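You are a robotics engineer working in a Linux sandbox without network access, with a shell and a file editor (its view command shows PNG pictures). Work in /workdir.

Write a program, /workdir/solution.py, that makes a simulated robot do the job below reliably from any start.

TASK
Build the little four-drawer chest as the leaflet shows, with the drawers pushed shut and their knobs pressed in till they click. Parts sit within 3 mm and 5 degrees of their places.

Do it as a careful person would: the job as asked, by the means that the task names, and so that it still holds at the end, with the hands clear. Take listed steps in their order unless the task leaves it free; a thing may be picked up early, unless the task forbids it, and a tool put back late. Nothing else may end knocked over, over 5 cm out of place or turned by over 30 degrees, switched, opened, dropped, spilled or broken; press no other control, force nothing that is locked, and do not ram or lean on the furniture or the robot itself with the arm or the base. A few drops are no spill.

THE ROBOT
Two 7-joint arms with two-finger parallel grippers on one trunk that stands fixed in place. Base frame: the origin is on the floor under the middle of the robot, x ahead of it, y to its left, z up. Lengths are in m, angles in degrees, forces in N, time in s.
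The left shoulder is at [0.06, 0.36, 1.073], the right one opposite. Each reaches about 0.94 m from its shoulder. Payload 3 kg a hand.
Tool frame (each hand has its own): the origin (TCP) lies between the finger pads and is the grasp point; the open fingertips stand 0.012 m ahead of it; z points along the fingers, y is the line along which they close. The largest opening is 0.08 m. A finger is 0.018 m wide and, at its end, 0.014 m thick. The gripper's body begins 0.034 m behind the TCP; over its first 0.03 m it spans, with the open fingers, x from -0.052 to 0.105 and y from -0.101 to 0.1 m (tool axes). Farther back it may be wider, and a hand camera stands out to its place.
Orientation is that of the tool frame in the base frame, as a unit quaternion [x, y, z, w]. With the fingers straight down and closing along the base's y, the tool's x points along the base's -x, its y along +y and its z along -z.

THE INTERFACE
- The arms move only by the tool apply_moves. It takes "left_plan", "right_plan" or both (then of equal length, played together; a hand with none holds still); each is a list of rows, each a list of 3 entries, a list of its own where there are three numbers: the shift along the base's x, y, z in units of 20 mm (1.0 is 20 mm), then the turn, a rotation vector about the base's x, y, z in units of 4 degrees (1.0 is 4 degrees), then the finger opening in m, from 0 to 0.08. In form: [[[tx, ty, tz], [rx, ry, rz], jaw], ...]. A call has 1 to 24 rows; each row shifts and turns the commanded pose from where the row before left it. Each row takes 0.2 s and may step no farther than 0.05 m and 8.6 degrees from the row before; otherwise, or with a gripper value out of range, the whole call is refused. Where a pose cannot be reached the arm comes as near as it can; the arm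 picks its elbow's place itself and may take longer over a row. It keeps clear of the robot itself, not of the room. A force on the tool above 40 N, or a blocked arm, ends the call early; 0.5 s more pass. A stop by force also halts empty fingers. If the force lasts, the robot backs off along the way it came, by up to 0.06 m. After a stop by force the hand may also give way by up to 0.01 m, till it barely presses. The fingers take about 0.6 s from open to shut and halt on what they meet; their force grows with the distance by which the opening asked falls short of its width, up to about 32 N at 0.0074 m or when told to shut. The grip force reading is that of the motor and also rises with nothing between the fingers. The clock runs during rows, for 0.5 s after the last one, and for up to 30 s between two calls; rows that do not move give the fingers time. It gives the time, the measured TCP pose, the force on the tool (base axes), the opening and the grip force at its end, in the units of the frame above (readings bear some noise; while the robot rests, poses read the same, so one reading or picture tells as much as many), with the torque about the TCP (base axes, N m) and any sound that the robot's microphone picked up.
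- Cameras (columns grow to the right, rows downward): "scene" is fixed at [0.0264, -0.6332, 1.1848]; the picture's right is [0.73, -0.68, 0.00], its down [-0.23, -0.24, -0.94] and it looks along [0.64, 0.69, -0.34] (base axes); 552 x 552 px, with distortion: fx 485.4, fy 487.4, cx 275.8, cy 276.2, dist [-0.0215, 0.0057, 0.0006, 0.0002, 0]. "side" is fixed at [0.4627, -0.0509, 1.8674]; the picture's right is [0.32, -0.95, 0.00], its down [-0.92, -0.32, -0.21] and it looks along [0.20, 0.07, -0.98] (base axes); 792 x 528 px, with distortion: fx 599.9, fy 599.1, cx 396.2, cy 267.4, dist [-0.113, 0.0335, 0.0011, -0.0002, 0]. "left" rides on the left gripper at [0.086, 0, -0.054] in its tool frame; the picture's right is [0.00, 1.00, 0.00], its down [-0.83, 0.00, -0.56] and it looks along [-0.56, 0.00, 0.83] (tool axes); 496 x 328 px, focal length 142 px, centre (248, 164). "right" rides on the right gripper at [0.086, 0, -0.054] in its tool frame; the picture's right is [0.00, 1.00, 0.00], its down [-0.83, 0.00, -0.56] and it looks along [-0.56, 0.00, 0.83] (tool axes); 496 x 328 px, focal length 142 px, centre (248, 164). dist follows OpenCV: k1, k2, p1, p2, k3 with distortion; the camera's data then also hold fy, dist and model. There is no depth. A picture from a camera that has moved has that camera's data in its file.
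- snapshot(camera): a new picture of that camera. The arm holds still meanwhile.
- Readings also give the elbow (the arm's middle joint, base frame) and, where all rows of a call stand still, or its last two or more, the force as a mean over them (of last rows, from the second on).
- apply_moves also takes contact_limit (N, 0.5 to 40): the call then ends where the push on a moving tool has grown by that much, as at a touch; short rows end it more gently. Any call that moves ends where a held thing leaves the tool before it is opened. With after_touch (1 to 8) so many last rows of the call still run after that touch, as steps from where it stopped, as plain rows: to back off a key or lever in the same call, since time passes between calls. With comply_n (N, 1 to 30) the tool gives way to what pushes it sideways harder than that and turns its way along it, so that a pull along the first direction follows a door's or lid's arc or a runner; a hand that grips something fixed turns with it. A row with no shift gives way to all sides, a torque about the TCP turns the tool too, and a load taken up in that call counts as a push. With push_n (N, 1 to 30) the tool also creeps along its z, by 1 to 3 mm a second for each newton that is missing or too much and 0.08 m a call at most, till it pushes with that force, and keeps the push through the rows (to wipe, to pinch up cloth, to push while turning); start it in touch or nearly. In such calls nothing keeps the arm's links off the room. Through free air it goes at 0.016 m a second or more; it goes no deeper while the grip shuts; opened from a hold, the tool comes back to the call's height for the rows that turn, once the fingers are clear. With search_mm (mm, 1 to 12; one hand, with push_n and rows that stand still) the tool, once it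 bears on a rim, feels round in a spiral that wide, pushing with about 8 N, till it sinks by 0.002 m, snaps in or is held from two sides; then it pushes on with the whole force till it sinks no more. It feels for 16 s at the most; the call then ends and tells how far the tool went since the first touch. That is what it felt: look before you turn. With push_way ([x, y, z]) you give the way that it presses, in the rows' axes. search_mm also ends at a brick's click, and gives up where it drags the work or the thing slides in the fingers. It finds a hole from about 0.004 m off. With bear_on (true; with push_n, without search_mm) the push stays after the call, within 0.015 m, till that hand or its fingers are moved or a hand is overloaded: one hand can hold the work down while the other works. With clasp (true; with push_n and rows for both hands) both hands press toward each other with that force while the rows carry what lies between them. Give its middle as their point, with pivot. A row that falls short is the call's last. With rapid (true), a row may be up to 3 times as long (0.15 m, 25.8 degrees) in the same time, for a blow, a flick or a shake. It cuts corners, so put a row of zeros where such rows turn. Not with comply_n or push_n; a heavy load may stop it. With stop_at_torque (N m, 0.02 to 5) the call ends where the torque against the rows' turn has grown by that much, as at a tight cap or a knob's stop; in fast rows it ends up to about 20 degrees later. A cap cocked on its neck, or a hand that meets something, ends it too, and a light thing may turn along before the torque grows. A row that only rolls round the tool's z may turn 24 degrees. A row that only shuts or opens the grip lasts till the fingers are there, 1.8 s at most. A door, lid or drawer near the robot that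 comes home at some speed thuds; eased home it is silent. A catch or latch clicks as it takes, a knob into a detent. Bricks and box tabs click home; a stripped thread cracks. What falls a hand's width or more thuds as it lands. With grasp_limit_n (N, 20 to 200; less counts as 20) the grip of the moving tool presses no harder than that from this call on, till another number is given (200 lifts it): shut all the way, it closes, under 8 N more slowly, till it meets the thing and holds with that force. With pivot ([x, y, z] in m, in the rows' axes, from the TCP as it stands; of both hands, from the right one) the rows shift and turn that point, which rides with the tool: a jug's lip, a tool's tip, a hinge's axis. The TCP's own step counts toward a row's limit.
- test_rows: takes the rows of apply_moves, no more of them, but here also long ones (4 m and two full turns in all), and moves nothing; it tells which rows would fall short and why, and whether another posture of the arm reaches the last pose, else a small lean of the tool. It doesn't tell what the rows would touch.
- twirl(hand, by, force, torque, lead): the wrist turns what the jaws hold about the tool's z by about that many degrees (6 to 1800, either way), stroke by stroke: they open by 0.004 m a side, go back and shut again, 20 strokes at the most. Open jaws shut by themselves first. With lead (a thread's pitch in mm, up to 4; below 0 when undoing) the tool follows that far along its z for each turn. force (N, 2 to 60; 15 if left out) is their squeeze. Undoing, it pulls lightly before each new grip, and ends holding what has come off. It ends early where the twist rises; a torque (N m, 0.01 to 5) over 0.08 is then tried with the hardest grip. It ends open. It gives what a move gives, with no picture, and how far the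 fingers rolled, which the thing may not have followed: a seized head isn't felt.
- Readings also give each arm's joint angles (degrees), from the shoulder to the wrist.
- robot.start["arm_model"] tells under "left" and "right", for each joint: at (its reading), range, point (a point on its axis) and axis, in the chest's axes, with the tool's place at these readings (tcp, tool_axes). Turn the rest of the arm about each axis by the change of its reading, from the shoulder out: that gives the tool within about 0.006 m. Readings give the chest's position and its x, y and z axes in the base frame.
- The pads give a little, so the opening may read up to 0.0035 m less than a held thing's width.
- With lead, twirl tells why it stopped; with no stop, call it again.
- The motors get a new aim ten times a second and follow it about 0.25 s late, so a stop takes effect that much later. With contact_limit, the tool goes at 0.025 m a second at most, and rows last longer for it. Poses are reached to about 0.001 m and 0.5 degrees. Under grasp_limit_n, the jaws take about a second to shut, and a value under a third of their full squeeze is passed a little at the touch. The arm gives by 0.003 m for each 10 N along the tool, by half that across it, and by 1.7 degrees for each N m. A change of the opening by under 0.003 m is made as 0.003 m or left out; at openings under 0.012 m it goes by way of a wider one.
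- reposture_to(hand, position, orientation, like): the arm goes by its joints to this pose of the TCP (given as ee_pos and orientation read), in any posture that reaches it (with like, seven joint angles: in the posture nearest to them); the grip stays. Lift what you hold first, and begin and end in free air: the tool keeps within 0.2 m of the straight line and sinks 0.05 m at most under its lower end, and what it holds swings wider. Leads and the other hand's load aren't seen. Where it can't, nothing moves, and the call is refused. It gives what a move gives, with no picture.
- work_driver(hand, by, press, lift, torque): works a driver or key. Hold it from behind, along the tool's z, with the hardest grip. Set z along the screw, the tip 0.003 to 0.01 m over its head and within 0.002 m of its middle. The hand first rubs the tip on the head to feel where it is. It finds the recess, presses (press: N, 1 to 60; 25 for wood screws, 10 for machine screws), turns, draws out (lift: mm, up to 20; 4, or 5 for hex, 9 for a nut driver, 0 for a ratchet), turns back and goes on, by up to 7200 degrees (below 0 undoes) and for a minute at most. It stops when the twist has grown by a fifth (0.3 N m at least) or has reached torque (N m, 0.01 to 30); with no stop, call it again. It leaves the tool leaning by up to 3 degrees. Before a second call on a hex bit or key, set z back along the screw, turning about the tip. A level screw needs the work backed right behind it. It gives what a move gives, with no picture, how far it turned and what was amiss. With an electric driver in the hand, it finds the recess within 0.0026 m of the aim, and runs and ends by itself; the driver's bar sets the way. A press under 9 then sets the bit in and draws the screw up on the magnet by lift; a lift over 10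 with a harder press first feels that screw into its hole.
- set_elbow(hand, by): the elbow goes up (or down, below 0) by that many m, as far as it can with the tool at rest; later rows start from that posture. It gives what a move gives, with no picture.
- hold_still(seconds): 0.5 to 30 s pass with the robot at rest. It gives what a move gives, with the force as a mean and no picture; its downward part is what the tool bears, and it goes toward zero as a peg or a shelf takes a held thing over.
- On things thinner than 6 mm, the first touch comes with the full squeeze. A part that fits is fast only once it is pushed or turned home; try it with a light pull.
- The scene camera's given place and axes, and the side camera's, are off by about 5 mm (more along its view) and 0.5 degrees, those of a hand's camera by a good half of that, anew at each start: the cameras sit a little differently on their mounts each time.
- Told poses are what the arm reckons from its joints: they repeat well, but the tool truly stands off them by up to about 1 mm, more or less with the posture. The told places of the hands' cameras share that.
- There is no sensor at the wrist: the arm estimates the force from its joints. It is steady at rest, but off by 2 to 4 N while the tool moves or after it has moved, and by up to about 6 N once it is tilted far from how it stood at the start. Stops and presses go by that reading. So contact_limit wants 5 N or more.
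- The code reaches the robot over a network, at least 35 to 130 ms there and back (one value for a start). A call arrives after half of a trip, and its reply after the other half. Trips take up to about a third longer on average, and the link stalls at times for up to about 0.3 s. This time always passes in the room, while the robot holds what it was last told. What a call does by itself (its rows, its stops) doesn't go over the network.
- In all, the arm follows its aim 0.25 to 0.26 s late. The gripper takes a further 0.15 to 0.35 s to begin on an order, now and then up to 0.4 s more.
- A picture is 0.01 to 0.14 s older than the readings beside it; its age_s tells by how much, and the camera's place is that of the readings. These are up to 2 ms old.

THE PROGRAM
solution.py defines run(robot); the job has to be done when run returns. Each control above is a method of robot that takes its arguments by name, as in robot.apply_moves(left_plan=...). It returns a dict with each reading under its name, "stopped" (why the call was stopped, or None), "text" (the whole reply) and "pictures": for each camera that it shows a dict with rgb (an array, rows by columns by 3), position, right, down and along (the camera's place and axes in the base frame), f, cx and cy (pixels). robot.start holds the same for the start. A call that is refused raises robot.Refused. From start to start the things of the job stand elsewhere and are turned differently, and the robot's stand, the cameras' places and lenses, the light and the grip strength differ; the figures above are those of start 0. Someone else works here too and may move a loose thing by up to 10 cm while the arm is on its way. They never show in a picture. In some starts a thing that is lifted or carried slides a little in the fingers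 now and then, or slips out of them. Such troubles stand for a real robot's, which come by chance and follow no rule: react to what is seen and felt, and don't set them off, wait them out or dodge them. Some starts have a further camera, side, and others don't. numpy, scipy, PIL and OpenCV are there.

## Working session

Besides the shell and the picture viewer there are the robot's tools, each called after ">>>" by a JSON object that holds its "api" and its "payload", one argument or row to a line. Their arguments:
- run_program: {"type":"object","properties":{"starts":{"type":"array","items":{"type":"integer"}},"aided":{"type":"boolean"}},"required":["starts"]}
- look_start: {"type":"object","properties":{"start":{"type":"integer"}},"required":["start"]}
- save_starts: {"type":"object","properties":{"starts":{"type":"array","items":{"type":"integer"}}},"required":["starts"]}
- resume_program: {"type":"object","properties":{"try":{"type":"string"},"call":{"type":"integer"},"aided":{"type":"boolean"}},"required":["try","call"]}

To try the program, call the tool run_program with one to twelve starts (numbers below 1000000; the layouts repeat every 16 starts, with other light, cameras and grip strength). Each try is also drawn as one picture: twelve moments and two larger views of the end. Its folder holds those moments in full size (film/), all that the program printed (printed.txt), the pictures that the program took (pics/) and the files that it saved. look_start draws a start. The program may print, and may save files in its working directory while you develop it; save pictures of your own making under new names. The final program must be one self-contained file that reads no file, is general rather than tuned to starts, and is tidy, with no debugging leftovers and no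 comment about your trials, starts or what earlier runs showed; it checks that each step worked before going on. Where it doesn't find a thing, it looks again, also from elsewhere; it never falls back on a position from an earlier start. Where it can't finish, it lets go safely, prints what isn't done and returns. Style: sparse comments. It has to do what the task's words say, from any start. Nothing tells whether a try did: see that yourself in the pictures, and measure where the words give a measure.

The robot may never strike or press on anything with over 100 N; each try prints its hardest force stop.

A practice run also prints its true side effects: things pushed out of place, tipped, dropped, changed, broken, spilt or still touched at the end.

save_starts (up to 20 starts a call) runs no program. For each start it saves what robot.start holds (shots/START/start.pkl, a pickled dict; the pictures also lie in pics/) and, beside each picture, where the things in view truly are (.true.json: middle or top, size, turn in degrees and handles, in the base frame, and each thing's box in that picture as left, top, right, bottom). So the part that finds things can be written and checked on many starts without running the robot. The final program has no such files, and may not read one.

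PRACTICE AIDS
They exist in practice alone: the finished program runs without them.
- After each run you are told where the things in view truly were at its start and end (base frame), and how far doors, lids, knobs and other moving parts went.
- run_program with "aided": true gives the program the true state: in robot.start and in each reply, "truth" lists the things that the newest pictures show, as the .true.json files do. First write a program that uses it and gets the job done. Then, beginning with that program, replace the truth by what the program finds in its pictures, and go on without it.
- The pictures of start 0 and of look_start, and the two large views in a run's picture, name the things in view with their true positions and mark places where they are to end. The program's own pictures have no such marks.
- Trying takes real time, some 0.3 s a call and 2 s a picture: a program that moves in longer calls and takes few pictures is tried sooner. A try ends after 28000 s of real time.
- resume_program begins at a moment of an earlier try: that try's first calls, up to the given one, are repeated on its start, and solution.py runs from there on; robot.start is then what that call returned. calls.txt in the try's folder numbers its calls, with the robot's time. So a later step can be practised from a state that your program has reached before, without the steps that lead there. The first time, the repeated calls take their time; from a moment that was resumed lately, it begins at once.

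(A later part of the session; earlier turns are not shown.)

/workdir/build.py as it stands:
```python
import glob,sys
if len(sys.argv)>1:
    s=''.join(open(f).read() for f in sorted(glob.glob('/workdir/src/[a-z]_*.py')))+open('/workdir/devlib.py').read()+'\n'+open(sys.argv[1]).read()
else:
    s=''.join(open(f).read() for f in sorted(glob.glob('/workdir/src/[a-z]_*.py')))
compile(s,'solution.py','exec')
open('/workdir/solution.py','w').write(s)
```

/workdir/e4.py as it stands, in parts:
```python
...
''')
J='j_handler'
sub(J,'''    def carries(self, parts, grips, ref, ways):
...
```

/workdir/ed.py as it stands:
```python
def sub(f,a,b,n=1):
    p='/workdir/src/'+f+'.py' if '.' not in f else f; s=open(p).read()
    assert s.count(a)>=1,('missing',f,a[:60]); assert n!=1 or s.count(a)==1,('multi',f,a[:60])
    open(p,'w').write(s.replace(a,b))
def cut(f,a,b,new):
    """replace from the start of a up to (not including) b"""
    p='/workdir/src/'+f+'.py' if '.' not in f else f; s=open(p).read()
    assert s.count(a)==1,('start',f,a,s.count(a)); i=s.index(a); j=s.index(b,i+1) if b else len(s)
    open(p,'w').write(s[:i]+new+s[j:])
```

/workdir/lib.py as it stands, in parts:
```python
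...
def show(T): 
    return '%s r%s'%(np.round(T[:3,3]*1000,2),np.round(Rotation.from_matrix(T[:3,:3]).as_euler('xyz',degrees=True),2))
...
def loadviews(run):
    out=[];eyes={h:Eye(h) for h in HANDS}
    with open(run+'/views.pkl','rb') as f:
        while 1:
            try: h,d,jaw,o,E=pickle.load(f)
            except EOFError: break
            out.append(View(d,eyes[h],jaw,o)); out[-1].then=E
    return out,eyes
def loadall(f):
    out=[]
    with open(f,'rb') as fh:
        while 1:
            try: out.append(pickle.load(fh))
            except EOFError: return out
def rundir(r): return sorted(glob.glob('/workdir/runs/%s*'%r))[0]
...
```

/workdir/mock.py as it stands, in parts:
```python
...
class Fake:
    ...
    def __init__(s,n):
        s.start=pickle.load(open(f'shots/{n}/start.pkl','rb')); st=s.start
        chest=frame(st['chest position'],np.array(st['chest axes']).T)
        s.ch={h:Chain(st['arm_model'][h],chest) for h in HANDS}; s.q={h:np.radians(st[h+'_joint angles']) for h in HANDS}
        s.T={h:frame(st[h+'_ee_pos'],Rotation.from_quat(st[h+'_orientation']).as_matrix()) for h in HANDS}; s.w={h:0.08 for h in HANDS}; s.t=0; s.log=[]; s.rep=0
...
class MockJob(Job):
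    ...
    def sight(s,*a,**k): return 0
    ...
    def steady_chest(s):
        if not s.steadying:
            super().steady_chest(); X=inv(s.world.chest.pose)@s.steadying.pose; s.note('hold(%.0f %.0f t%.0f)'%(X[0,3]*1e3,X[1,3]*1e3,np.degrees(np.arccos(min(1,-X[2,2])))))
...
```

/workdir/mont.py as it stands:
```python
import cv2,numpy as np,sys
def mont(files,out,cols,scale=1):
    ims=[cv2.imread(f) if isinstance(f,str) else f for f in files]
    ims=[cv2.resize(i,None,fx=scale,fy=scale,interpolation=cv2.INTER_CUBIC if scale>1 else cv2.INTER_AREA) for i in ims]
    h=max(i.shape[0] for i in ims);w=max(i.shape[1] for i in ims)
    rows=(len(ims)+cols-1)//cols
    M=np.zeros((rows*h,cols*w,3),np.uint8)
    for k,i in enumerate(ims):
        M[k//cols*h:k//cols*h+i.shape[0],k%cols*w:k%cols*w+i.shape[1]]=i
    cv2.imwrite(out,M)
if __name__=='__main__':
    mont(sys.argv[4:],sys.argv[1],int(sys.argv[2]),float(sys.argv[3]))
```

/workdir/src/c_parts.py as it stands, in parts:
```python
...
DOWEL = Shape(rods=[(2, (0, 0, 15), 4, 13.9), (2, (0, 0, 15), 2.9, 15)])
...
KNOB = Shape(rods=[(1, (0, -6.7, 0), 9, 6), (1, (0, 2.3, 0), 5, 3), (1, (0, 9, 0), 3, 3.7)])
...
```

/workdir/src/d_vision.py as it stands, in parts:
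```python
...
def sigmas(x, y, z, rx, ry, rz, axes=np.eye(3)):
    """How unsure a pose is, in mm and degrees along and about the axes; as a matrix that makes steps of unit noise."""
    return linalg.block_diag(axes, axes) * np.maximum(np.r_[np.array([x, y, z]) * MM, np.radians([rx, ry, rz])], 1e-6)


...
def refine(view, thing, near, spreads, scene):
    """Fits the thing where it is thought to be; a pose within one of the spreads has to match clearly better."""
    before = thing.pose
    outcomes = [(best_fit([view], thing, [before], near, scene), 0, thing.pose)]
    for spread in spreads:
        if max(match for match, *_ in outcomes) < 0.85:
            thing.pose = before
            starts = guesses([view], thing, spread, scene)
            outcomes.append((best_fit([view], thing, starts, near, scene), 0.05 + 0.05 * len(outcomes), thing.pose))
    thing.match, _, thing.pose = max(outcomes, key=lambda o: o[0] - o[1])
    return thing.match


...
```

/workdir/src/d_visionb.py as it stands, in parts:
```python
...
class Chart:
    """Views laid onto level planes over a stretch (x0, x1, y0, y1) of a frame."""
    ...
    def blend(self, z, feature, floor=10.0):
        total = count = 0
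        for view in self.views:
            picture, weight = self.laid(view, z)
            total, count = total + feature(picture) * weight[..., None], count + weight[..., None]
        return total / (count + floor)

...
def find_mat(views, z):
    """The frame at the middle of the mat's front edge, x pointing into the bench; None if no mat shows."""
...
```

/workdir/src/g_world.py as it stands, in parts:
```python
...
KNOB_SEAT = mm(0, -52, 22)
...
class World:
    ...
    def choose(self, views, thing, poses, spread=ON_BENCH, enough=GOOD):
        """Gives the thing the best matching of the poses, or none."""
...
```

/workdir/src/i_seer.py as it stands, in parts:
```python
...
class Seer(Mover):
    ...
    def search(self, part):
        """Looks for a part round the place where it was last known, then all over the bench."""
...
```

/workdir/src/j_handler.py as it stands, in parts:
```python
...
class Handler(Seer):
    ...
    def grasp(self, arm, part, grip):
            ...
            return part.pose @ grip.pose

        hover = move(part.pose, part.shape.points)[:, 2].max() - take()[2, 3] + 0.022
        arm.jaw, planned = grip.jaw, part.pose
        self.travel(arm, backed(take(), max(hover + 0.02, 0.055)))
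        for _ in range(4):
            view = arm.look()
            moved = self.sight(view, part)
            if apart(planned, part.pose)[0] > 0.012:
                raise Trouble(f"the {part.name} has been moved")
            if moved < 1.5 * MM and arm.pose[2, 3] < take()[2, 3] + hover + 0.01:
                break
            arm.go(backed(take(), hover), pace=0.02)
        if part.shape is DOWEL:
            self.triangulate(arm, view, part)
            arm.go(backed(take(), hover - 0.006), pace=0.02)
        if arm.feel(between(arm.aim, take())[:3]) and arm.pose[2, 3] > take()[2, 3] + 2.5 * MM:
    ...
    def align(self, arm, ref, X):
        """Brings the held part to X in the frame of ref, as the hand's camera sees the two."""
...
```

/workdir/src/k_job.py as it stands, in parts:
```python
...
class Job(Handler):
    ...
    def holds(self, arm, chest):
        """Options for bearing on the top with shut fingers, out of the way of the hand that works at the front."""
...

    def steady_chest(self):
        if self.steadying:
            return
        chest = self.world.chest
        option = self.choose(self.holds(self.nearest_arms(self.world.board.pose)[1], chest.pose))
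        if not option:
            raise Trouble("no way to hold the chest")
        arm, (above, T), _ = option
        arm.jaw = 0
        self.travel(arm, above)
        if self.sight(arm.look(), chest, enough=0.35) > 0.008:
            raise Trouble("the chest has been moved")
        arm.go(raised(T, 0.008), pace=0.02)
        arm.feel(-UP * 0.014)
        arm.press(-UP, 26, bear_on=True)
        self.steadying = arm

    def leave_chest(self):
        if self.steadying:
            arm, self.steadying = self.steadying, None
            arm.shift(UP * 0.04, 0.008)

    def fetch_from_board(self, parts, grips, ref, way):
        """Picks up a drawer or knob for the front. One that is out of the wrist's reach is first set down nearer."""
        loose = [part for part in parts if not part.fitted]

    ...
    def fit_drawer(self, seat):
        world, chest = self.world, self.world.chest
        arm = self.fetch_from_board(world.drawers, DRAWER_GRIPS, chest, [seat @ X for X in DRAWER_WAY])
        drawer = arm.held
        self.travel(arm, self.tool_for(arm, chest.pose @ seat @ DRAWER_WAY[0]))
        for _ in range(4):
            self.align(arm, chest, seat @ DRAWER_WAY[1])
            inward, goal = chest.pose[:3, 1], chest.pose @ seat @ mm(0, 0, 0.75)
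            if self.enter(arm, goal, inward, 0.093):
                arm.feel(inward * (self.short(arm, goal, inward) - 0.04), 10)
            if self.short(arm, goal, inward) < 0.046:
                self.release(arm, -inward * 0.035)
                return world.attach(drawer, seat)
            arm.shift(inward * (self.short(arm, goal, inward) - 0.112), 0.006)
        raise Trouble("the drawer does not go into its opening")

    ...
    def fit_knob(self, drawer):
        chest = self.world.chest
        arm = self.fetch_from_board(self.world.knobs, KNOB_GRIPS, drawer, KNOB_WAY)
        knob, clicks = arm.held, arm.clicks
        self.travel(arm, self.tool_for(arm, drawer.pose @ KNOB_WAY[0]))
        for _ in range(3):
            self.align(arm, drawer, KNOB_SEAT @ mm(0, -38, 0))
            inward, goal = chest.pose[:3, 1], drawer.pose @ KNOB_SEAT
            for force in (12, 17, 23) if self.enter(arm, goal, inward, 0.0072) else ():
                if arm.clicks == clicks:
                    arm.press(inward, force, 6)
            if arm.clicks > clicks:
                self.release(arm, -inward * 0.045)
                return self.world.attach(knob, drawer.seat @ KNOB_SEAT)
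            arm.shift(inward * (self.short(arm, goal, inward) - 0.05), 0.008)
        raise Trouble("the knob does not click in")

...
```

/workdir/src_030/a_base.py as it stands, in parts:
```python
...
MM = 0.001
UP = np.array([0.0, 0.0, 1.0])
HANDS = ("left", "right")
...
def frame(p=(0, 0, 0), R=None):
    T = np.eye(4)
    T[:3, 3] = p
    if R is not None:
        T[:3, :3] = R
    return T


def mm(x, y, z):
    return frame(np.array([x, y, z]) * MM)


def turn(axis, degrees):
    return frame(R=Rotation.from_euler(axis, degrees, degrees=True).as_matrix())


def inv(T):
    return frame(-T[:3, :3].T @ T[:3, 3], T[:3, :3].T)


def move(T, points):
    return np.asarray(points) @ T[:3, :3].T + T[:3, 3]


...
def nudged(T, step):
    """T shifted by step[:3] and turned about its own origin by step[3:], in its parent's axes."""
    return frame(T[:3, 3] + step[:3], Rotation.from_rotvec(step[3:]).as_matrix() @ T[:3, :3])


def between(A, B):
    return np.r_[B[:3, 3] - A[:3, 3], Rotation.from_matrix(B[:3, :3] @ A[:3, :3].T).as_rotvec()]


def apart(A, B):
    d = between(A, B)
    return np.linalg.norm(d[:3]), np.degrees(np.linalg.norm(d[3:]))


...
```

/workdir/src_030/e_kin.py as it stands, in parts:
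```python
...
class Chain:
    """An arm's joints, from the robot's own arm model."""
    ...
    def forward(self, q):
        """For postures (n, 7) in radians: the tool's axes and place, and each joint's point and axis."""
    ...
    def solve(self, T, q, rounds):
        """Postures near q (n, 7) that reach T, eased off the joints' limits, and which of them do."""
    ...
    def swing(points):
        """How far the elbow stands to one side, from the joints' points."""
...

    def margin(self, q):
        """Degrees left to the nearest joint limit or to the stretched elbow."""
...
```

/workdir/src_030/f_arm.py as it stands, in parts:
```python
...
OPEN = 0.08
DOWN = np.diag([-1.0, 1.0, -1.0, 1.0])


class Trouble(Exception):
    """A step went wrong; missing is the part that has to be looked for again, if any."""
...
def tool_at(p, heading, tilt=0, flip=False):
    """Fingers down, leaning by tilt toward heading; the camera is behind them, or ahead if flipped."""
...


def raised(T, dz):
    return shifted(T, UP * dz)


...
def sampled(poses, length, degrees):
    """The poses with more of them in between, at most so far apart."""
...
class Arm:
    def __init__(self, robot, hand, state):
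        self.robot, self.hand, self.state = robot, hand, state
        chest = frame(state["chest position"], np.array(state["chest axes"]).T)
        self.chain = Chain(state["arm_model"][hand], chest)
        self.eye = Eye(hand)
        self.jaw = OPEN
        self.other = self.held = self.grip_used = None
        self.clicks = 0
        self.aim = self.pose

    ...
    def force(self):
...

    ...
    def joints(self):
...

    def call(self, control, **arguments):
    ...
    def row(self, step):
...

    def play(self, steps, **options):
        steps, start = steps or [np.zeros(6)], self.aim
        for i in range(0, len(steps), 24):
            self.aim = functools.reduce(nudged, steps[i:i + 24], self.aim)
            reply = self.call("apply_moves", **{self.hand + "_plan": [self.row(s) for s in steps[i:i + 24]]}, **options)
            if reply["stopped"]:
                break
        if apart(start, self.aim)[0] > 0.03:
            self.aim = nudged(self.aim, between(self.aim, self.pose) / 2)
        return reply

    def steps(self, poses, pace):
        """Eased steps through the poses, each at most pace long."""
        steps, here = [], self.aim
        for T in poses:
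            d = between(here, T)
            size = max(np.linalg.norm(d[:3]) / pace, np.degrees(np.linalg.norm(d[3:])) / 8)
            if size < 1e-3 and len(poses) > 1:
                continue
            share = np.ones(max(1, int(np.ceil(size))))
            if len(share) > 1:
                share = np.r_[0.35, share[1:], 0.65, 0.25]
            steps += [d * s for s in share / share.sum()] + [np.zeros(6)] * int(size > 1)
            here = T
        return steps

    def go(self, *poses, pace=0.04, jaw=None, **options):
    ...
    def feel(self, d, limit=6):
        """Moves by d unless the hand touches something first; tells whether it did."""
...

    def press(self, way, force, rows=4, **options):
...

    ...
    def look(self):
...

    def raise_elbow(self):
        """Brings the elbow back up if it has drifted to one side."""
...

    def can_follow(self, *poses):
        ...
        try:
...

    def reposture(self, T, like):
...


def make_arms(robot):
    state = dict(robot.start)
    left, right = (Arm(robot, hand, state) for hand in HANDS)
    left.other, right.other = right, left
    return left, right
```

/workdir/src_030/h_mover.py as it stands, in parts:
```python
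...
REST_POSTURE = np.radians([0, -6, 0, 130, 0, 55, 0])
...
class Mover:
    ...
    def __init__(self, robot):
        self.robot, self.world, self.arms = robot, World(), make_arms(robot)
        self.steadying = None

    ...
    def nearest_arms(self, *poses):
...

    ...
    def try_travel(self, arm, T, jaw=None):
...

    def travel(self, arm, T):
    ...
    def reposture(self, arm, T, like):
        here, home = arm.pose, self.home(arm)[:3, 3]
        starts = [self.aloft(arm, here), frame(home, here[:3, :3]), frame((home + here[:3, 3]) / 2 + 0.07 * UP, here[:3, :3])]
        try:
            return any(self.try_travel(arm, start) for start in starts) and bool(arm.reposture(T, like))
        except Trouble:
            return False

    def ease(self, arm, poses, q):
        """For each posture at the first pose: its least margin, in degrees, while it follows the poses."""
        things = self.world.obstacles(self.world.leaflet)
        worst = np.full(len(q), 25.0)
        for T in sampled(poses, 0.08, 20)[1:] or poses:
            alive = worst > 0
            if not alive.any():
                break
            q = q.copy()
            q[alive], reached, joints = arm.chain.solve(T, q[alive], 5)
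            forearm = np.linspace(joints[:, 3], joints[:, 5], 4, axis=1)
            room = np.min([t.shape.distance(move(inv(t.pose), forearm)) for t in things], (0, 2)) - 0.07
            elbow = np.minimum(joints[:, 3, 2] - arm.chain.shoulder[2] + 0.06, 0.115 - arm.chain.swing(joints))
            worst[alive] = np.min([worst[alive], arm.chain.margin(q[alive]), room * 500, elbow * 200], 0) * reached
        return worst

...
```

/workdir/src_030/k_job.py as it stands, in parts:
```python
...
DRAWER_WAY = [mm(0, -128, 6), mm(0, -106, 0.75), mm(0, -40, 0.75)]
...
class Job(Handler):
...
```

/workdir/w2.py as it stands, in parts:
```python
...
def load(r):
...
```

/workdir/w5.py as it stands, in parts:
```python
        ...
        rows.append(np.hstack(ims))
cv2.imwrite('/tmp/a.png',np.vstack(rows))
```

```bash
cd /workdir; python3 tv.py 033_start26 698 731 all | grep -v "^#[SH]" | cut -c1-190; grep -i "bear\|no longer\|overload" runs/033_start26/trace.txt | grep -v bear_on | cut -c1-300 | head; python3 - <<'E'
from lib import *
V=loadall('runs/033_start26/views.pkl')
for n in (88,90,92,95,97,100,102,103,105,108,110): print(n,V[n][0],show(V[n][3]))
E
```

```text
700.0 r n6 {cl: 6} [611.3 75.1 794.2] r[-179.7 -46.8 2.5] F[-2.5 -2.1 0.6] w168 
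701.4 r n3 {cl: 6} [619.6 75.4 793.3] r[-179.9 -46.7 2.6] F[-0.9 -1.2 -0.3] w168 heard: snap | TOUCH3
702.6 r n1 [619.7 76.1 794] r[-179.7 -46.8 2.5] F[-2 -0.6 -0.5] w300 
703.4 r n1 [619.7 76 793.9] r[-179.7 -46.8 2.5] F[-2.1 -0.7 -0.5] w300 
705.0 r n5 [574.6 73.5 794] r[-179.7 -46.8 2.5] F[-1 -3.1 -0.5] w300 
# # fit_knob
# test r n3 right hand would fall short: row 1, 2, 3 (row 1: the arm would meet the other arm; short by 0.167 m and 0.0 de
# test r n4 right hand would fall short: row 1, 2, 3, 4 (row 1: the arm would meet the other arm; short by 0.167 m and 0.0
# test r n4 right hand would fall short: row 1, 2, 3, 4 (row 1: the arm would meet the other arm; short by 0.167 m and 0.0
# test r n4 right hand would fall short: row 1, 2, 3, 4 (row 1: the arm would meet the other arm; short by 0.167 m and 0.0
710.0 r n18 [573.9 -144.1 1058.5] r[-179.7 -46.8 2.5] F[-1.8 -2.7 0.9] w300 
712.8 r repos n0 {hand: right} [585.8 -324.5 1058.2] r[-180 -47 0.2] F[-0.8 -0.5 1.9] w300 
715.7 r n10 [586.4 -288.7 823.2] r[179.9 -47 0.3] F[-0.5 -1.2 -0.1] w300 
717.5 r n6 [618.6 -295.4 795.7] r[179.9 -46.6 13] F[-1.3 -1.2 1.5] w300 the right forearm leant on something, up to 108 N | stopped in row 5 (right ha
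718.6 r n1 [625.2 -293.4 787.5] r[179.8 -47.3 5.4] F[-2.4 -1.9 0.7] w300 
720.6 r n6 {cl: 6} [646.7 -291.8 767.6] r[179.8 -47.3 5.4] F[0.3 -1.8 1] w300 
721.8 r n1 [646.7 -291.8 767.7] r[179.8 -47.3 5.4] F[0 -1.7 1.2] w165 
722.8 r n2 [646.6 -291.8 767.7] r[179.8 -47.3 5.4] F[-0.2 -1.6 1.2] w165 
726.2 r n14 [614.5 -295.1 809.9] r[179.8 -47.3 5.4] F[-2.7 -2.3 1.7] w165 
88 right [ 409.7  359.2 1088.9] r[180.     0.23 179.77]
90 right [725.7 113.1 883.1] r[179.88  -0.23   2.75]
92 right [726.2 113.  883.1] r[179.88  -0.34   2.75]
95 right [726.8 112.9 883.2] r[179.76  -0.45   2.75]
97 right [726.9 112.9 883.2] r[179.76  -0.45   2.75]
100 right [727.2 112.7 883.3] r[179.76  -0.45   2.75]
102 right [727.2 112.7 883.3] r[179.76  -0.45   2.75]
103 right [727.3 112.7 883.3] r[179.76  -0.45   2.75]
105 right [727.4 112.7 883.3] r[179.76  -0.45   2.75]
108 right [728.1 112.5 883.2] r[179.87  -0.46   2.64]
110 right [728.1 112.3 883.2] r[179.87  -0.46   2.64]
```

```bash
cd /workdir; grep -H "leant\|blocked\|force on the tool \(was\|rose\|above\)\|overload" runs/0[23]*/trace.txt | sed 's/runs\///; s/trace.txt//' | cut -c1-420; grep -B3 -A1 "leant" runs/033_start26/trace.txt | cut -c1-330 | sed 's/F\[.*@/@/'
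```

```text
024_start0/:109.1 l apply n22  [ 401.1  348.6 1086.2] r[ 179.4    2.3 -175. ] F[0.4 1.2 0.4] w0.0800 the left forearm leant on something, up to 63 N | hardest press of base, trunk or arm so far: 55 N | stopped in row 20 (left hand): the arm was blocked; the commanded pose is now the measured one
024_start0/:116.8 l apply n6  [ 372.6  377.3 1089.1] r[ 179.9    0.9 -178.6] F[ 2.7  1.  -2. ] w0.0800 the left forearm leant on something, up to 48 N | hardest press of base, trunk or arm so far: 55 N | stopped in row 5 (left hand): the arm was blocked (forearm on something outside); the commanded pos
027_start12/:765.3 r apply n6 {'contact_limit': 6} [ 637.4 -435.3  775.5] r[179.9 -46.8  -0.8] F[-0.4 -0.6 -0.5] w0.0302 the right forearm leant on something, up to 22 N | stopped in row 6 (right hand): the arm was blocked; the commanded pose is now the measured one @e[20, -65, 115] q[103, -68, -122, 123, -154, 30, -87]
033_start26/:717.5 r apply n6  [ 618.6 -295.4  795.7] r[179.9 -46.6  13. ] F[-1.3 -1.2  1.5] w0.0300 the right forearm leant on something, up to 108 N | stopped in row 5 (right hand): the arm was blocked; the commanded pose is now the measured one @e[28, -52, 126] q[-49, 46, 48, 125, -163, 22, -55]
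033_start27/:362.1 l apply n6  [ 410.3  359.9 1088.5] r[-179.9   -0.2  179.8] F[-0.4  0.3 -1.2] w0.0796 the left forearm leant on something, up to 9 N @e[-2, 57, 131] q[54, -53, -45, 148, -35, 78, 31]
712.8 r repos n0 {'hand': 'right'} [ 585.8 -324.5 1058.2] r[-180.   -47.     0.2] @e[11, -33, 139] q[-52, -8, 44, 132, -121, -12, -60]
715.7 r apply n10  [ 586.4 -288.7  823.2] r[179.9 -47.    0.3] @e[26, -47, 131] q[-44, 32, 47, 135, -152, 30, -43]
# sight v105 knob m0.65 [ 656.8 -288.6  756.5] r[  0.   -0.  -73.8] TRUE[ 0.2 -3.4  1.5]
717.5 r apply n6  [ 618.6 -295.4  795.7] r[179.9 -46.6  13. ] @e[28, -52, 126] q[-49, 46, 48, 125, -163, 22, -55]
# sight v106 knob m0.52 [ 657.9 -291.4  756.4] r[  0.   -0.  -84.9] TRUE[-0.9 -0.6  1.6]
```

```bash
cd /workdir; ls runs/033_start26/film runs/033_start26 | head -40; ls shots/10/pics shots/26/pics 2>/dev/null; python3 - <<'E'
from lib import *
st=pickle.load(open('shots/10/start.pkl','rb'))
ch=Chain(st['arm_model']['right'],frame(st['chest position'],np.array(st['chest axes']).T))
for q in ([-44,32,47,135,-152,30,-43],[-49,46,48,125,-163,22,-55],[103,-68,-122,123,-154,30,-87]):
    R,p,P,A=ch.forward(np.radians([q])); print(np.round(p*1e3),np.round(P[0]*1e3).tolist(),np.round(A[0,4:],2).tolist())
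E
```

```text
runs/033_start26:
calls.txt
events.pkl
film
film.png
pics
printed.txt
solution.py
trace.txt
troubles.pkl
views.pkl

runs/033_start26/film:
00_0s.png
01_31s.png
02_83s.png
03_113s.png
04_149s.png
05_212s.png
06_262s.png
07_366s.png
08_462s.png
09_568s.png
10_780s.png
11_862s.png
shots/10/pics:
000_left.json
000_left.png
000_left.true.json
000_right.json
000_right.png
000_right.true.json
000_scene.json
000_scene.png
000_scene.true.json
000_side.json
000_side.png
000_side.true.json
[[ 588. -285.  824.]] [[60.0, -360.0, 1073.0], [60.0, -360.0, 1073.0], [180.0, -476.0, 1341.0], [257.0, -466.0, 1311.0], [480.0, -347.0, 1011.0], [480.0, -347.0, 1011.0], [514.0, -286.0, 892.0]] [[0.38, 0.35, -0.86], [-0.46, -0.73, -0.5], [0.73, 0.01, -0.68]]
[[ 617. -290.  794.]] [[60.0, -360.0, 1073.0], [60.0, -360.0, 1073.0], [209.0, -532.0, 1293.0], [281.0, -520.0, 1253.0], [522.0, -388.0, 973.0], [522.0, -388.0, 973.0], [547.0, -307.0, 863.0]] [[0.44, 0.42, -0.79], [-0.42, -0.69, -0.6], [0.7, 0.17, -0.69]]
[[ 636. -435.  772.]] [[60.0, -360.0, 1073.0], [60.0, -360.0, 1073.0], [126.0, -646.0, 1191.0], [198.0, -646.0, 1151.0], [488.0, -520.0, 918.0], [488.0, -520.0, 918.0], [564.0, -434.0, 841.0]] [[0.62, 0.49, -0.62], [-0.68, -0.05, -0.73], [0.73, -0.01, -0.68]]
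```

View /workdir/runs/033_start26/film.png

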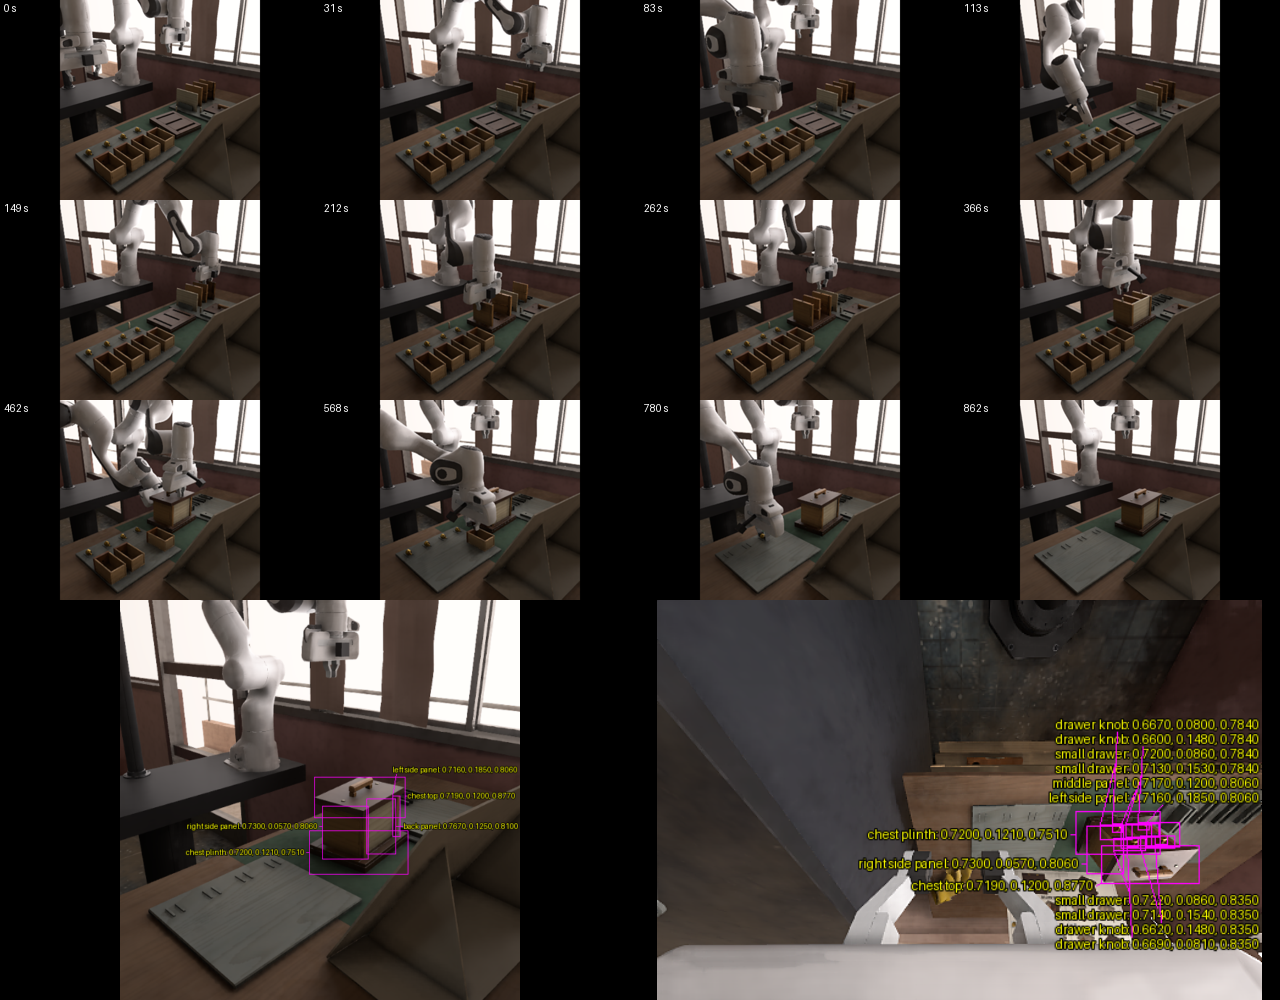

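```bash
cd /workdir; cat > w10.py <<'E'
from lib import *
import sys
ims=[]
for r in sys.argv[1:]:
    V,_=loadviews(rundir(r)); V=V[:4]
    ch=Chart(V,frame((0,0,0.74)),(0.0,1.2,-1.2,1.2),4*MM)
    im=ch.blend(0,lambda p:p,1e-3); im=np.clip(255*(im/255)**0.6,0,255).astype(np.uint8)[::-1,::-1,::-1].copy()
    for y in np.arange(-1,1.01,0.2):
        u=int((1.2-y)/0.004); cv2.line(im,(u,270),(u,300),(0,255,255)); cv2.putText(im,'%.1f'%y,(u-12,265),0,0.35,(0,255,255))
    cv2.putText(im,r,(5,15),0,0.5,(0,255,255)); ims.append(im)
while len(ims)%2: ims.append(ims[0]*0)
cv2.imwrite('/tmp/a.png',np.vstack([np.hstack(ims[i:i+2]) for i in range(0,len(ims),2)]))
E
python3 w10.py 033_start26 027_start12 026_start0 033_start27 033_start17 033_start24
```

```text
(no output)
```

View /tmp/a.png

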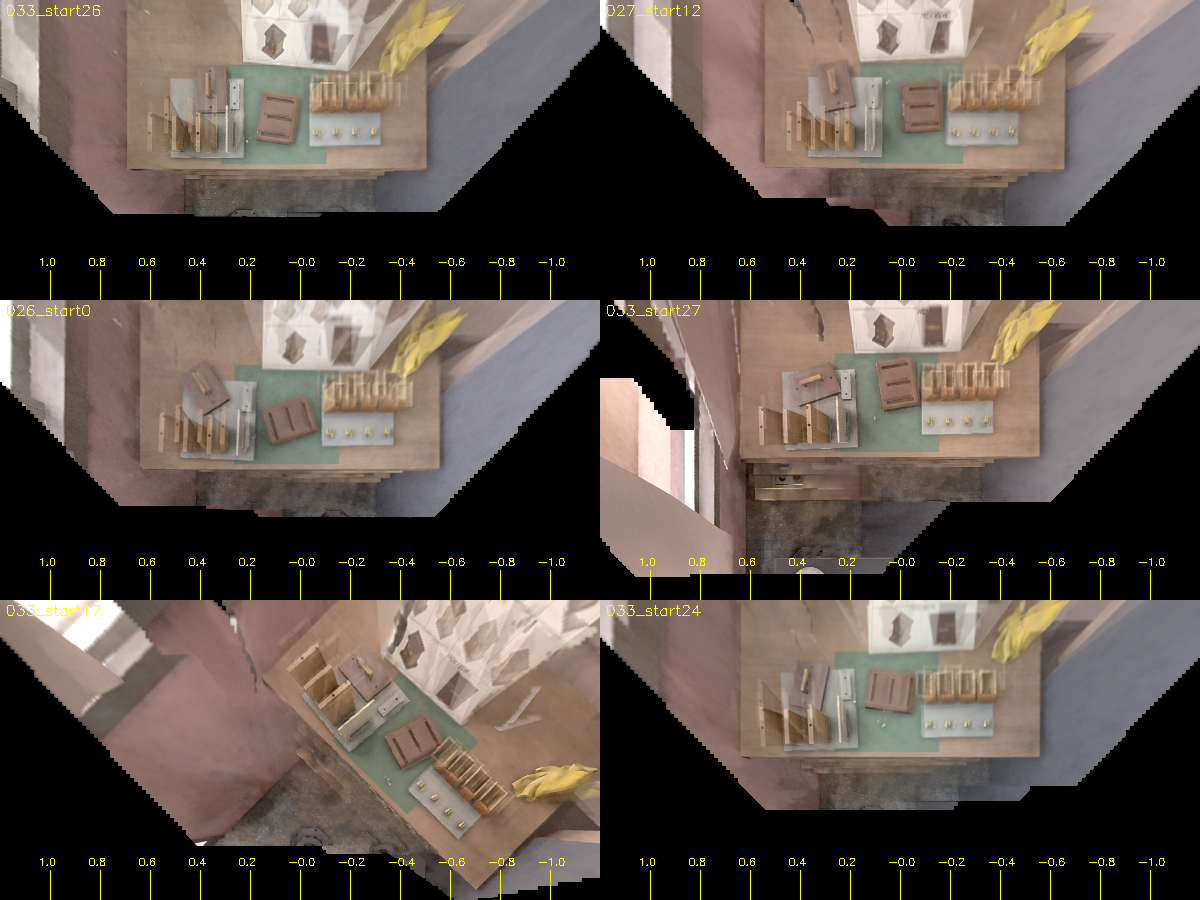

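```bash
cd /workdir; cat > q8.py <<'E'
from lib import *
import sys
allr=[]
for d in sorted(sum((glob.glob('runs/%s_*'%r) for r in sys.argv[1:]),[])):
    n=int(d.split('start')[-1]); st=pickle.load(open('shots/%d/start.pkl'%(n%16),'rb'))
    C=frame(st['chest position'],np.array(st['chest axes']).T); ch={h[0]:Chain(st['arm_model'][h],C) for h in HANDS}
    V,_=loadviews(d); B=find_mat(V[:4],0.74); last={}; rows=[]
    for l in open(d+'/trace.txt'):
        m=re.search(r'q\[(.*)\]',l)
        if l[0]=='#' or not m: continue
        h=l.split()[1]; q=np.radians(np.array(m.group(1).split(','),float)); P=move(inv(B),ch[h].forward(q[None])[2][0])
        s=1 if h=='l' else -1; out=(s*P[2:4,1]).max(); nn=re.search(r' n(\d+)',l).group(1)
        if h in last: rows.append((out,(out-last[h])/max(int(nn),1) if 'apply' in l else 0,h,l.split()[0],nn,np.degrees(q).round().astype(int).tolist(),'LEANT' if 'leant' in l else '',np.round(P[2:4]*100).astype(int).tolist()))
        last[h]=out
    print(d[5:],'y%.3f'%B[1,3],end=' ')
    for h in 'lr':
        r=max((x for x in rows if x[2]==h),key=lambda x:x[0]); print(h,'%.3f'%r[0],r[3],r[6],end=' | ')
    r=max(rows,key=lambda x:x[1]); print('rate %.3f n%s to %.2f'%(r[1],r[4],r[0]))
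    allr+=[(d[5:],)+x for x in rows]
for h in 'lr':
  for r in sorted((x for x in allr if x[3]==h),key=lambda x:-x[1])[:9]: print(r[0],'%.3f %.3f'%r[1:3],*r[3:])
E
python3 q8.py 027 030 033
```

```text
027_start12 y-0.050 l 0.439 344.9  | r 0.599 763.5  | rate 0.026 n10 to 0.60
027_start14 y-0.002 l 0.413 321.7  | r 0.539 829.5  | rate 0.017 n10 to 0.52
027_start2 y0.041 l 0.422 48.6  | r 0.489 511.4  | rate 0.013 n1 to 0.24
027_start5 y0.097 l 0.347 51.1  | r 0.508 84.4  | rate 0.013 n1 to 0.16
027_start7 y0.047 l 0.415 84.8  | r 0.517 362.3  | rate 0.013 n1 to 0.18
027_start9 y0.053 l 0.452 128.7  | r 0.612 913.5  | rate 0.019 n5 to 0.58
030_start17 y-0.288 l 0.174 11.9  | r 0.463 563.7  | rate 0.017 n10 to 0.30
030_start19 y0.049 l 0.524 148.6  | r 0.531 799.2  | rate 0.018 n24 to 0.52
030_start20 y0.001 l 0.389 151.2  | r 0.503 733.2  | rate 0.013 n9 to 0.49
030_start22 y0.049 l 0.404 47.8  | r 0.517 520.1  | rate 0.017 n1 to 0.16
030_start24 y0.047 l 0.490 1358.4  | r 0.530 198.1  | rate 0.016 n22 to 0.49
030_start26 y0.095 l 0.484 528.9  | r 0.576 421.4  | rate 0.021 n20 to 0.48
033_start17 y-0.288 l 0.174 11.8  | r 0.383 431.3  | rate 0.015 n11 to 0.30
033_start24 y0.047 l 0.390 51.8  | r 0.485 546.2  | rate 0.014 n1 to 0.25
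033_start26 y0.095 l 0.344 52.5  | r 0.627 717.5 LEANT | rate 0.014 n10 to 0.57
033_start27 y0.053 l 0.517 362.1 LEANT | r 0.545 147.1  | rate 0.018 n21 to 0.50
033_start29 y0.046 l 0.399 125.1  | r 0.462 883.7  | rate 0.016 n1 to 0.30
033_start31 y0.012 l 0.437 262.3  | r 0.517 884.3  | rate 0.035 n1 to 0.22
030_start19 0.524 0.018 l 148.6 24 [52, -52, -43, 148, -34, 77, 30]  [[-68, 52, 53], [-61, 52, 57]]
033_start27 0.517 0.002 l 362.1 6 [54, -53, -45, 148, -35, 78, 31] LEANT [[-68, 51, 52], [-62, 52, 57]]
033_start27 0.507 0.015 l 360.3 24 [54, -46, -57, 158, -44, 60, 33]  [[-67, 49, 55], [-59, 51, 58]]
033_start27 0.495 0.018 l 614.7 21 [49, -50, -41, 149, -31, 75, 28]  [[-69, 49, 54], [-63, 50, 58]]
030_start24 0.490 0.016 l 1358.4 22 [45, -49, -40, 149, -30, 74, 27]  [[-70, 48, 54], [-64, 49, 59]]
030_start24 0.485 0.016 l 980.6 22 [45, -48, -39, 149, -29, 74, 26]  [[-70, 48, 54], [-63, 49, 59]]
030_start24 0.485 0.016 l 1106.1 22 [45, -48, -39, 149, -29, 74, 26]  [[-70, 48, 54], [-63, 49, 59]]
030_start24 0.485 0.016 l 1610.1 22 [45, -48, -39, 149, -29, 74, 26]  [[-70, 48, 54], [-63, 49, 59]]
030_start26 0.484 0.021 l 528.9 20 [56, -55, -46, 148, -37, 79, 33]  [[-63, 48, 51], [-56, 48, 56]]
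033_start26 0.627 0.009 r 717.5 6 [-49, 46, 48, 125, -163, 22, -55] LEANT [[-33, -63, 55], [-26, -62, 51]]
033_start26 0.621 0.001 r 720.6 6 [-43, 50, 44, 121, -157, 29, -55]  [[-31, -62, 54], [-24, -60, 49]]
033_start26 0.621 0.000 r 721.8 1 [-43, 50, 44, 121, -157, 29, -55]  [[-31, -62, 54], [-24, -60, 49]]
033_start26 0.621 0.000 r 722.8 2 [-43, 50, 44, 121, -157, 29, -55]  [[-31, -62, 54], [-24, -60, 49]]
033_start26 0.617 -0.011 r 718.6 1 [-46, 45, 47, 126, -157, 29, -53]  [[-33, -62, 56], [-26, -60, 52]]
033_start26 0.612 -0.001 r 726.2 14 [-49, 41, 49, 129, -156, 28, -52]  [[-35, -61, 57], [-27, -60, 54]]
027_start9 0.612 0.005 r 913.5 6 [-48, 58, 45, 108, -157, 18, -68]  [[-35, -61, 50], [-29, -60, 45]]
027_start9 0.612 0.000 r 914.7 1 [-48, 58, 45, 108, -158, 18, -67]  [[-35, -61, 50], [-29, -60, 45]]
027_start9 0.612 0.000 r 915.8 2 [-48, 58, 45, 108, -158, 18, -67]  [[-35, -61, 50], [-29, -60, 45]]
```

```bash
cd /workdir; cat > x1.py <<'E'
def run(robot):
    job=Job(robot); arm=job.arms[0]; rng=np.random.default_rng(1); log=[]
    for i in range(150):
        if len(log)>=70: break
        T=tool_at((rng.uniform(0.38,0.68),rng.uniform(0.05,0.4),rng.uniform(0.98,1.1)),rng.uniform(-60,60),rng.uniform(0,40))@turn('z',rng.uniform(-120,120))
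        S=arm.steps([T],0.04)[:24]
        if not arm.can_follow(T): continue
        q=arm.joints; A=arm.pose
        r=arm.play(S); log.append((q,A,S,arm.joints,arm.pose,r['stopped']))
        if arm.chain.swing(arm.chain.forward(arm.joints[None])[2])[0]>0.1: arm.raise_elbow()
    pickle.dump((robot.start['arm_model'],robot.start['chest position'],robot.start['chest axes'],log),open('iklog.pkl','wb')); print(len(log))
E
python3 build.py x1.py
```

```text
(no output)
```

>>> {"api": "run_program", "payload": {
  "starts": [5],
  "aided": true
}}

```text
start 5: the program ran to its end; ended at 283 s after 176 calls; force stops 0; side effects: none; picture: runs/039_start5/film.png
truly, at the start (base frame, m): chest plinth middle [0.808, 0.084, 0.751], turned 84.0 degrees; left side panel middle [0.627, 0.455, 0.801], turned -92.0 degrees; right side panel middle [0.623, 0.331, 0.801], turned -92.0 degrees; middle panel middle [0.622, 0.393, 0.801], turned -92.0 degrees; back panel middle [0.632, 0.252, 0.797], turned -2.0 degrees; dowel middle [0.626, 0.1, 0.755], turned -5.0 degrees; dowel middle [0.638, 0.125, 0.755], turned -8.0 degrees; chest top middle [0.824, 0.4, 0.768], turned 60.0 degrees; small drawer middle [0.782, -0.071, 0.771], turned -90.0 degrees; small drawer middle [0.782, -0.144, 0.771], turned -90.0 degrees; small drawer middle [0.782, -0.217, 0.771], turned -90.0 degrees; small drawer middle [0.782, -0.29, 0.771], turned -90.0 degrees; drawer knob middle [0.656, -0.07, 0.758], turned -90.0 degrees; drawer knob middle [0.656, -0.143, 0.758], turned -90.0 degrees; drawer knob middle [0.656, -0.216, 0.758], turned -90.0 degrees; drawer knob middle [0.656, -0.289, 0.758], turned -90.0 degrees
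truly, at the end (base frame, m): chest plinth middle [0.808, 0.084, 0.751], turned 84.0 degrees; left side panel middle [0.627, 0.455, 0.801], turned -92.0 degrees; right side panel middle [0.623, 0.331, 0.801], turned -92.0 degrees; middle panel middle [0.622, 0.393, 0.801], turned -92.0 degrees; back panel middle [0.632, 0.252, 0.797], turned -2.0 degrees; dowel middle [0.626, 0.1, 0.755], turned -5.0 degrees; dowel middle [0.638, 0.125, 0.755], turned -8.0 degrees; chest top middle [0.824, 0.4, 0.768], turned 60.0 degrees; small drawer middle [0.782, -0.071, 0.771], turned -90.0 degrees; small drawer middle [0.782, -0.144, 0.771], turned -90.0 degrees; small drawer middle [0.782, -0.217, 0.771], turned -90.0 degrees; small drawer middle [0.782, -0.29, 0.771], turned -90.0 degrees; drawer knob middle [0.656, -0.07, 0.758], turned -90.0 degrees; drawer knob middle [0.656, -0.143, 0.758], turned -90.0 degrees; drawer knob middle [0.656, -0.216, 0.758], turned -90.0 degrees; drawer knob middle [0.656, -0.289, 0.758], turned -90.0 degrees
70
```

```bash
cd /workdir; cat > q9.py <<'E'
from lib import *
m,cp,ca,log=pickle.load(open('runs/039_start5/iklog.pkl','rb')); ch=Chain(m['left'],frame(cp,np.array(ca).T))
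def fk(q):
    R,p,P,A=ch.forward(q[None]); return frame(p[0],R[0]),P[0],A[0]
def pinv_follow(q,S,gain=0,rest=None,W=np.ones(7)):
    T=fk(q)[0]
    for s in S:
        T=nudged(T,s)
        for k in range(3):
            X,P,A=fk(q); e=between(X,T); J=np.c_[np.cross(A,X[:3,3]-P),A].T*W
            Jp=J.T@np.linalg.inv(J@J.T+1e-6*np.eye(6)); dq=W*(Jp@e)
            if gain and k==0: dq+=(np.eye(7)-Jp@J)@(gain*(rest-q))
            q=np.clip(q+dq,*ch.limits.T)
    return q
def mine(q,S):
    T=fk(q)[0]; P=[T]
    for s in S: P.append(nudged(P[-1],s))
    q=q[None]
    for X in sampled([P[0],P[-1]],0.08,20)[1:]: q=ch.solve(X,q,5)[0]
    return q[0]
def err(f):
    e=np.array([np.linalg.norm(fk(f(q,S))[1][3]-fk(q2)[1][3]) for q,A,S,q2,B,st in log]); return np.round(np.percentile(e,[50,75,90,100])*1e3)
print('move',np.round(np.percentile([np.linalg.norm(fk(q)[1][3]-fk(q2)[1][3]) for q,A,S,q2,B,st in log],[50,90,100])*1e3))
print('mine',err(mine)); print('pinv',err(pinv_follow))
for g in (0.01,0.03,0.1):
    print(g,err(lambda q,S:pinv_follow(q,S,g,ch.limits.mean(1))),err(lambda q,S:pinv_follow(q,S,g,REST_POSTURE)))
for q,A,S,q2,B,st in log[:0]: print(np.degrees(q2).round(),np.degrees(pinv_follow(q,S)-q2).round())
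E
python3 q9.py
```

```text
move [135. 252. 409.]
mine [  5.  19.  36. 386.]
pinv [  3.  17.  49. 313.]
0.01 [  6.  16.  45. 312.] [  6.  16.  45. 312.]
0.03 [ 13.  46. 131. 311.] [ 15.  47. 100. 311.]
0.1 [ 39. 105. 180. 309.] [ 38. 104. 142. 309.]
```

```bash
cd /workdir; python3 - <<'E'
from ed import *
sub('f_arm','''DOWN = np.diag([-1.0, 1.0, -1.0, 1.0])
''','''DOWN = np.diag([-1.0, 1.0, -1.0, 1.0])
NICHE = (-0.59, 0.51)  # the bench's y at which an arm's joints meet the walls
''')
sub('f_arm','''    def __init__(self, robot, hand, state):
        self.robot, self.hand, self.state = robot, hand, state
''','''    def __init__(self, robot, hand, state, bench):
        self.robot, self.hand, self.state, self.bench = robot, hand, state, bench
''')
cut('f_arm','    def play(self','    def steps(self','''    def leeway(self, q):
        """For postures (n, 7): how far the arm is from the walls."""
        y = move(inv(self.bench.pose), self.chain.forward(q)[2][:, 2:])[..., 1]
        return np.minimum(y - NICHE[0], NICHE[1] - y).min(1)

    def safe_rows(self, steps):
        """How many of the steps can be played without the elbow drifting to a wall."""
        q, T, doubt = self.joints[None], self.aim, 0
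        for count, step in enumerate(steps):
            if step.any():
                T, before = nudged(T, step), self.leeway(q)[0]
                q = self.chain.solve(T, q, 3)[0]
                doubt += np.linalg.norm(step * (1, 1, 1, 0.25, 0.25, 0.25)) * (0.1 if self.chain.margin(q)[0] > 12 else 0.6)
                if self.leeway(q)[0] < min(doubt, before - 0.5 * MM):
                    return count
        return len(steps)

    def play(self, steps, **options):
        steps, start = steps or [np.zeros(6)], self.aim
        while steps:
            count = self.safe_rows(steps[:24])
            if count < min(3, len(steps)):
                self.call("set_elbow", hand=self.hand, by=0.25)
                count = self.safe_rows(steps[:24])
            if not count:
                raise Trouble(f"the {self.hand} elbow is too near the wall")
            rows, steps = steps[:count], steps[count:]
            self.aim = functools.reduce(nudged, rows, self.aim)
            reply = self.call("apply_moves", **{self.hand + "_plan": [self.row(step) for step in rows]}, **options)
            if reply["stopped"]:
                break
        if apart(start, self.aim)[0] > 0.03:
            self.aim = nudged(self.aim, between(self.aim, self.pose) / 2)
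        return reply

''')
sub('f_arm','''def make_arms(robot):
    state = dict(robot.start)
    left, right = (Arm(robot, hand, state) for hand in HANDS)''','''def make_arms(robot, bench):
    state = dict(robot.start)
    left, right = (Arm(robot, hand, state, bench) for hand in HANDS)''')
sub('h_mover','''        self.robot, self.world, self.arms = robot, World(), make_arms(robot)
''','''        self.robot, self.world = robot, World()
        self.arms = make_arms(robot, self.world.bench)
''')
sub('h_mover','''            return any(self.try_travel(arm, start) for start in starts) and bool(arm.reposture(T, like))
''','''            return (any(self.try_travel(arm, start) for start in starts)
                    and arm.leeway(np.linspace(arm.joints, like, 9)[1:]).min() > 0 and bool(arm.reposture(T, like)))
''')
sub('h_mover','''            elbow = np.minimum(joints[:, 3, 2] - arm.chain.shoulder[2] + 0.06, 0.115 - arm.chain.swing(joints))
''','''            elbow = np.min([joints[:, 3, 2] - arm.chain.shoulder[2] + 0.06, 0.115 - arm.chain.swing(joints),
                            arm.leeway(q[alive]) - 0.01], 0)
''')
sub('i_seer','''        before = thing.pose
        spreads = [sigmas(size, size, 0, 0, 0, min(0.03 * size / thing.shape.radius, 17)) for size in (7, 25)]
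''','''        before, spin = thing.pose, 0 if thing.shape in (DOWEL, KNOB) else 0.03 / thing.shape.radius
        spreads = [sigmas(size, size, 0, 0, 0, min(size * spin, 17)) for size in (7, 25)]
''')
sub('j_handler','''            if apart(planned, part.pose)[0] > 0.012:''','''            if np.any(np.greater(apart(planned, part.pose), (0.012, 8))):''')
cut('k_job','    def steady_chest(self','    def leave_chest','''    def steady_chest(self):
        """Has one hand bear on the top, unless it still does."""
        if self.steadying and self.steadying.force[2] > 12:
            return
        self.leave_chest()
        chest = self.world.chest
        option = self.choose(self.holds(self.nearest_arms(self.world.board.pose)[1], chest.pose))
        if not option:
            raise Trouble("no way to hold the chest")
        arm, (above, T), _ = option
        arm.jaw = 0
        self.travel(arm, above)
        if self.sight(arm.look(), chest, enough=0.35) > 0.008:
            raise Trouble("the chest has been moved")
        arm.go(raised(T, 0.008), pace=0.02)
        arm.feel(-UP * 0.014)
        arm.press(-UP, 26, bear_on=True)
        self.steadying = arm

    def renew_hold(self):
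        """An overload of either arm ends the push."""
        if self.steadying.force[2] < 12:
            self.steadying.press(-UP, 26, bear_on=True)

''')
sub('k_job','''        """Has one hand bear on the top, unless it still does."""
        if self.steadying and self.steadying.force[2] > 12:
            return
        self.leave_chest()
''','''        if self.steadying:
            return self.renew_hold()
''')
sub('k_job','''            self.align(arm, chest, seat @ DRAWER_WAY[1])
''','''            self.renew_hold()
            self.align(arm, chest, seat @ DRAWER_WAY[1])
''')
sub('k_job','''            self.align(arm, drawer, KNOB_SEAT @ mm(0, -38, 0))
''','''            self.renew_hold()
            self.align(arm, drawer, KNOB_SEAT @ mm(0, -38, 0))
''')
E
sed -n '/^def move/,/^def /p' src/a_base.py; python3 - <<'E'
from lib import *
for d in sorted(glob.glob('runs/03[03]*')+glob.glob('runs/027*')):
    try: E=loadall(d+'/troubles.pkl')
    except Exception: continue
    for e in E:
        if e['steadying']: print(d[5:],e['msg'][:30],e['state'][e['steadying']+'_wrist_force'])
E
```

```text
def move(T, points):
    return np.asarray(points) @ T[:3, :3].T + T[:3, 3]


def shifted(T, d):
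027_start12 the fingers met something on t [-2.3, 0.3, 3.9]
027_start14 the drawer slipped out of the  [-5.3, 0.8, 26.1]
027_start7 the drawer is not where it was [-1.6, -1.1, 25.0]
027_start7 the fingers met something on t [-6.0, 1.7, 25.2]
027_start7 the fingers met something on t [-6.5, 1.2, 25.9]
```

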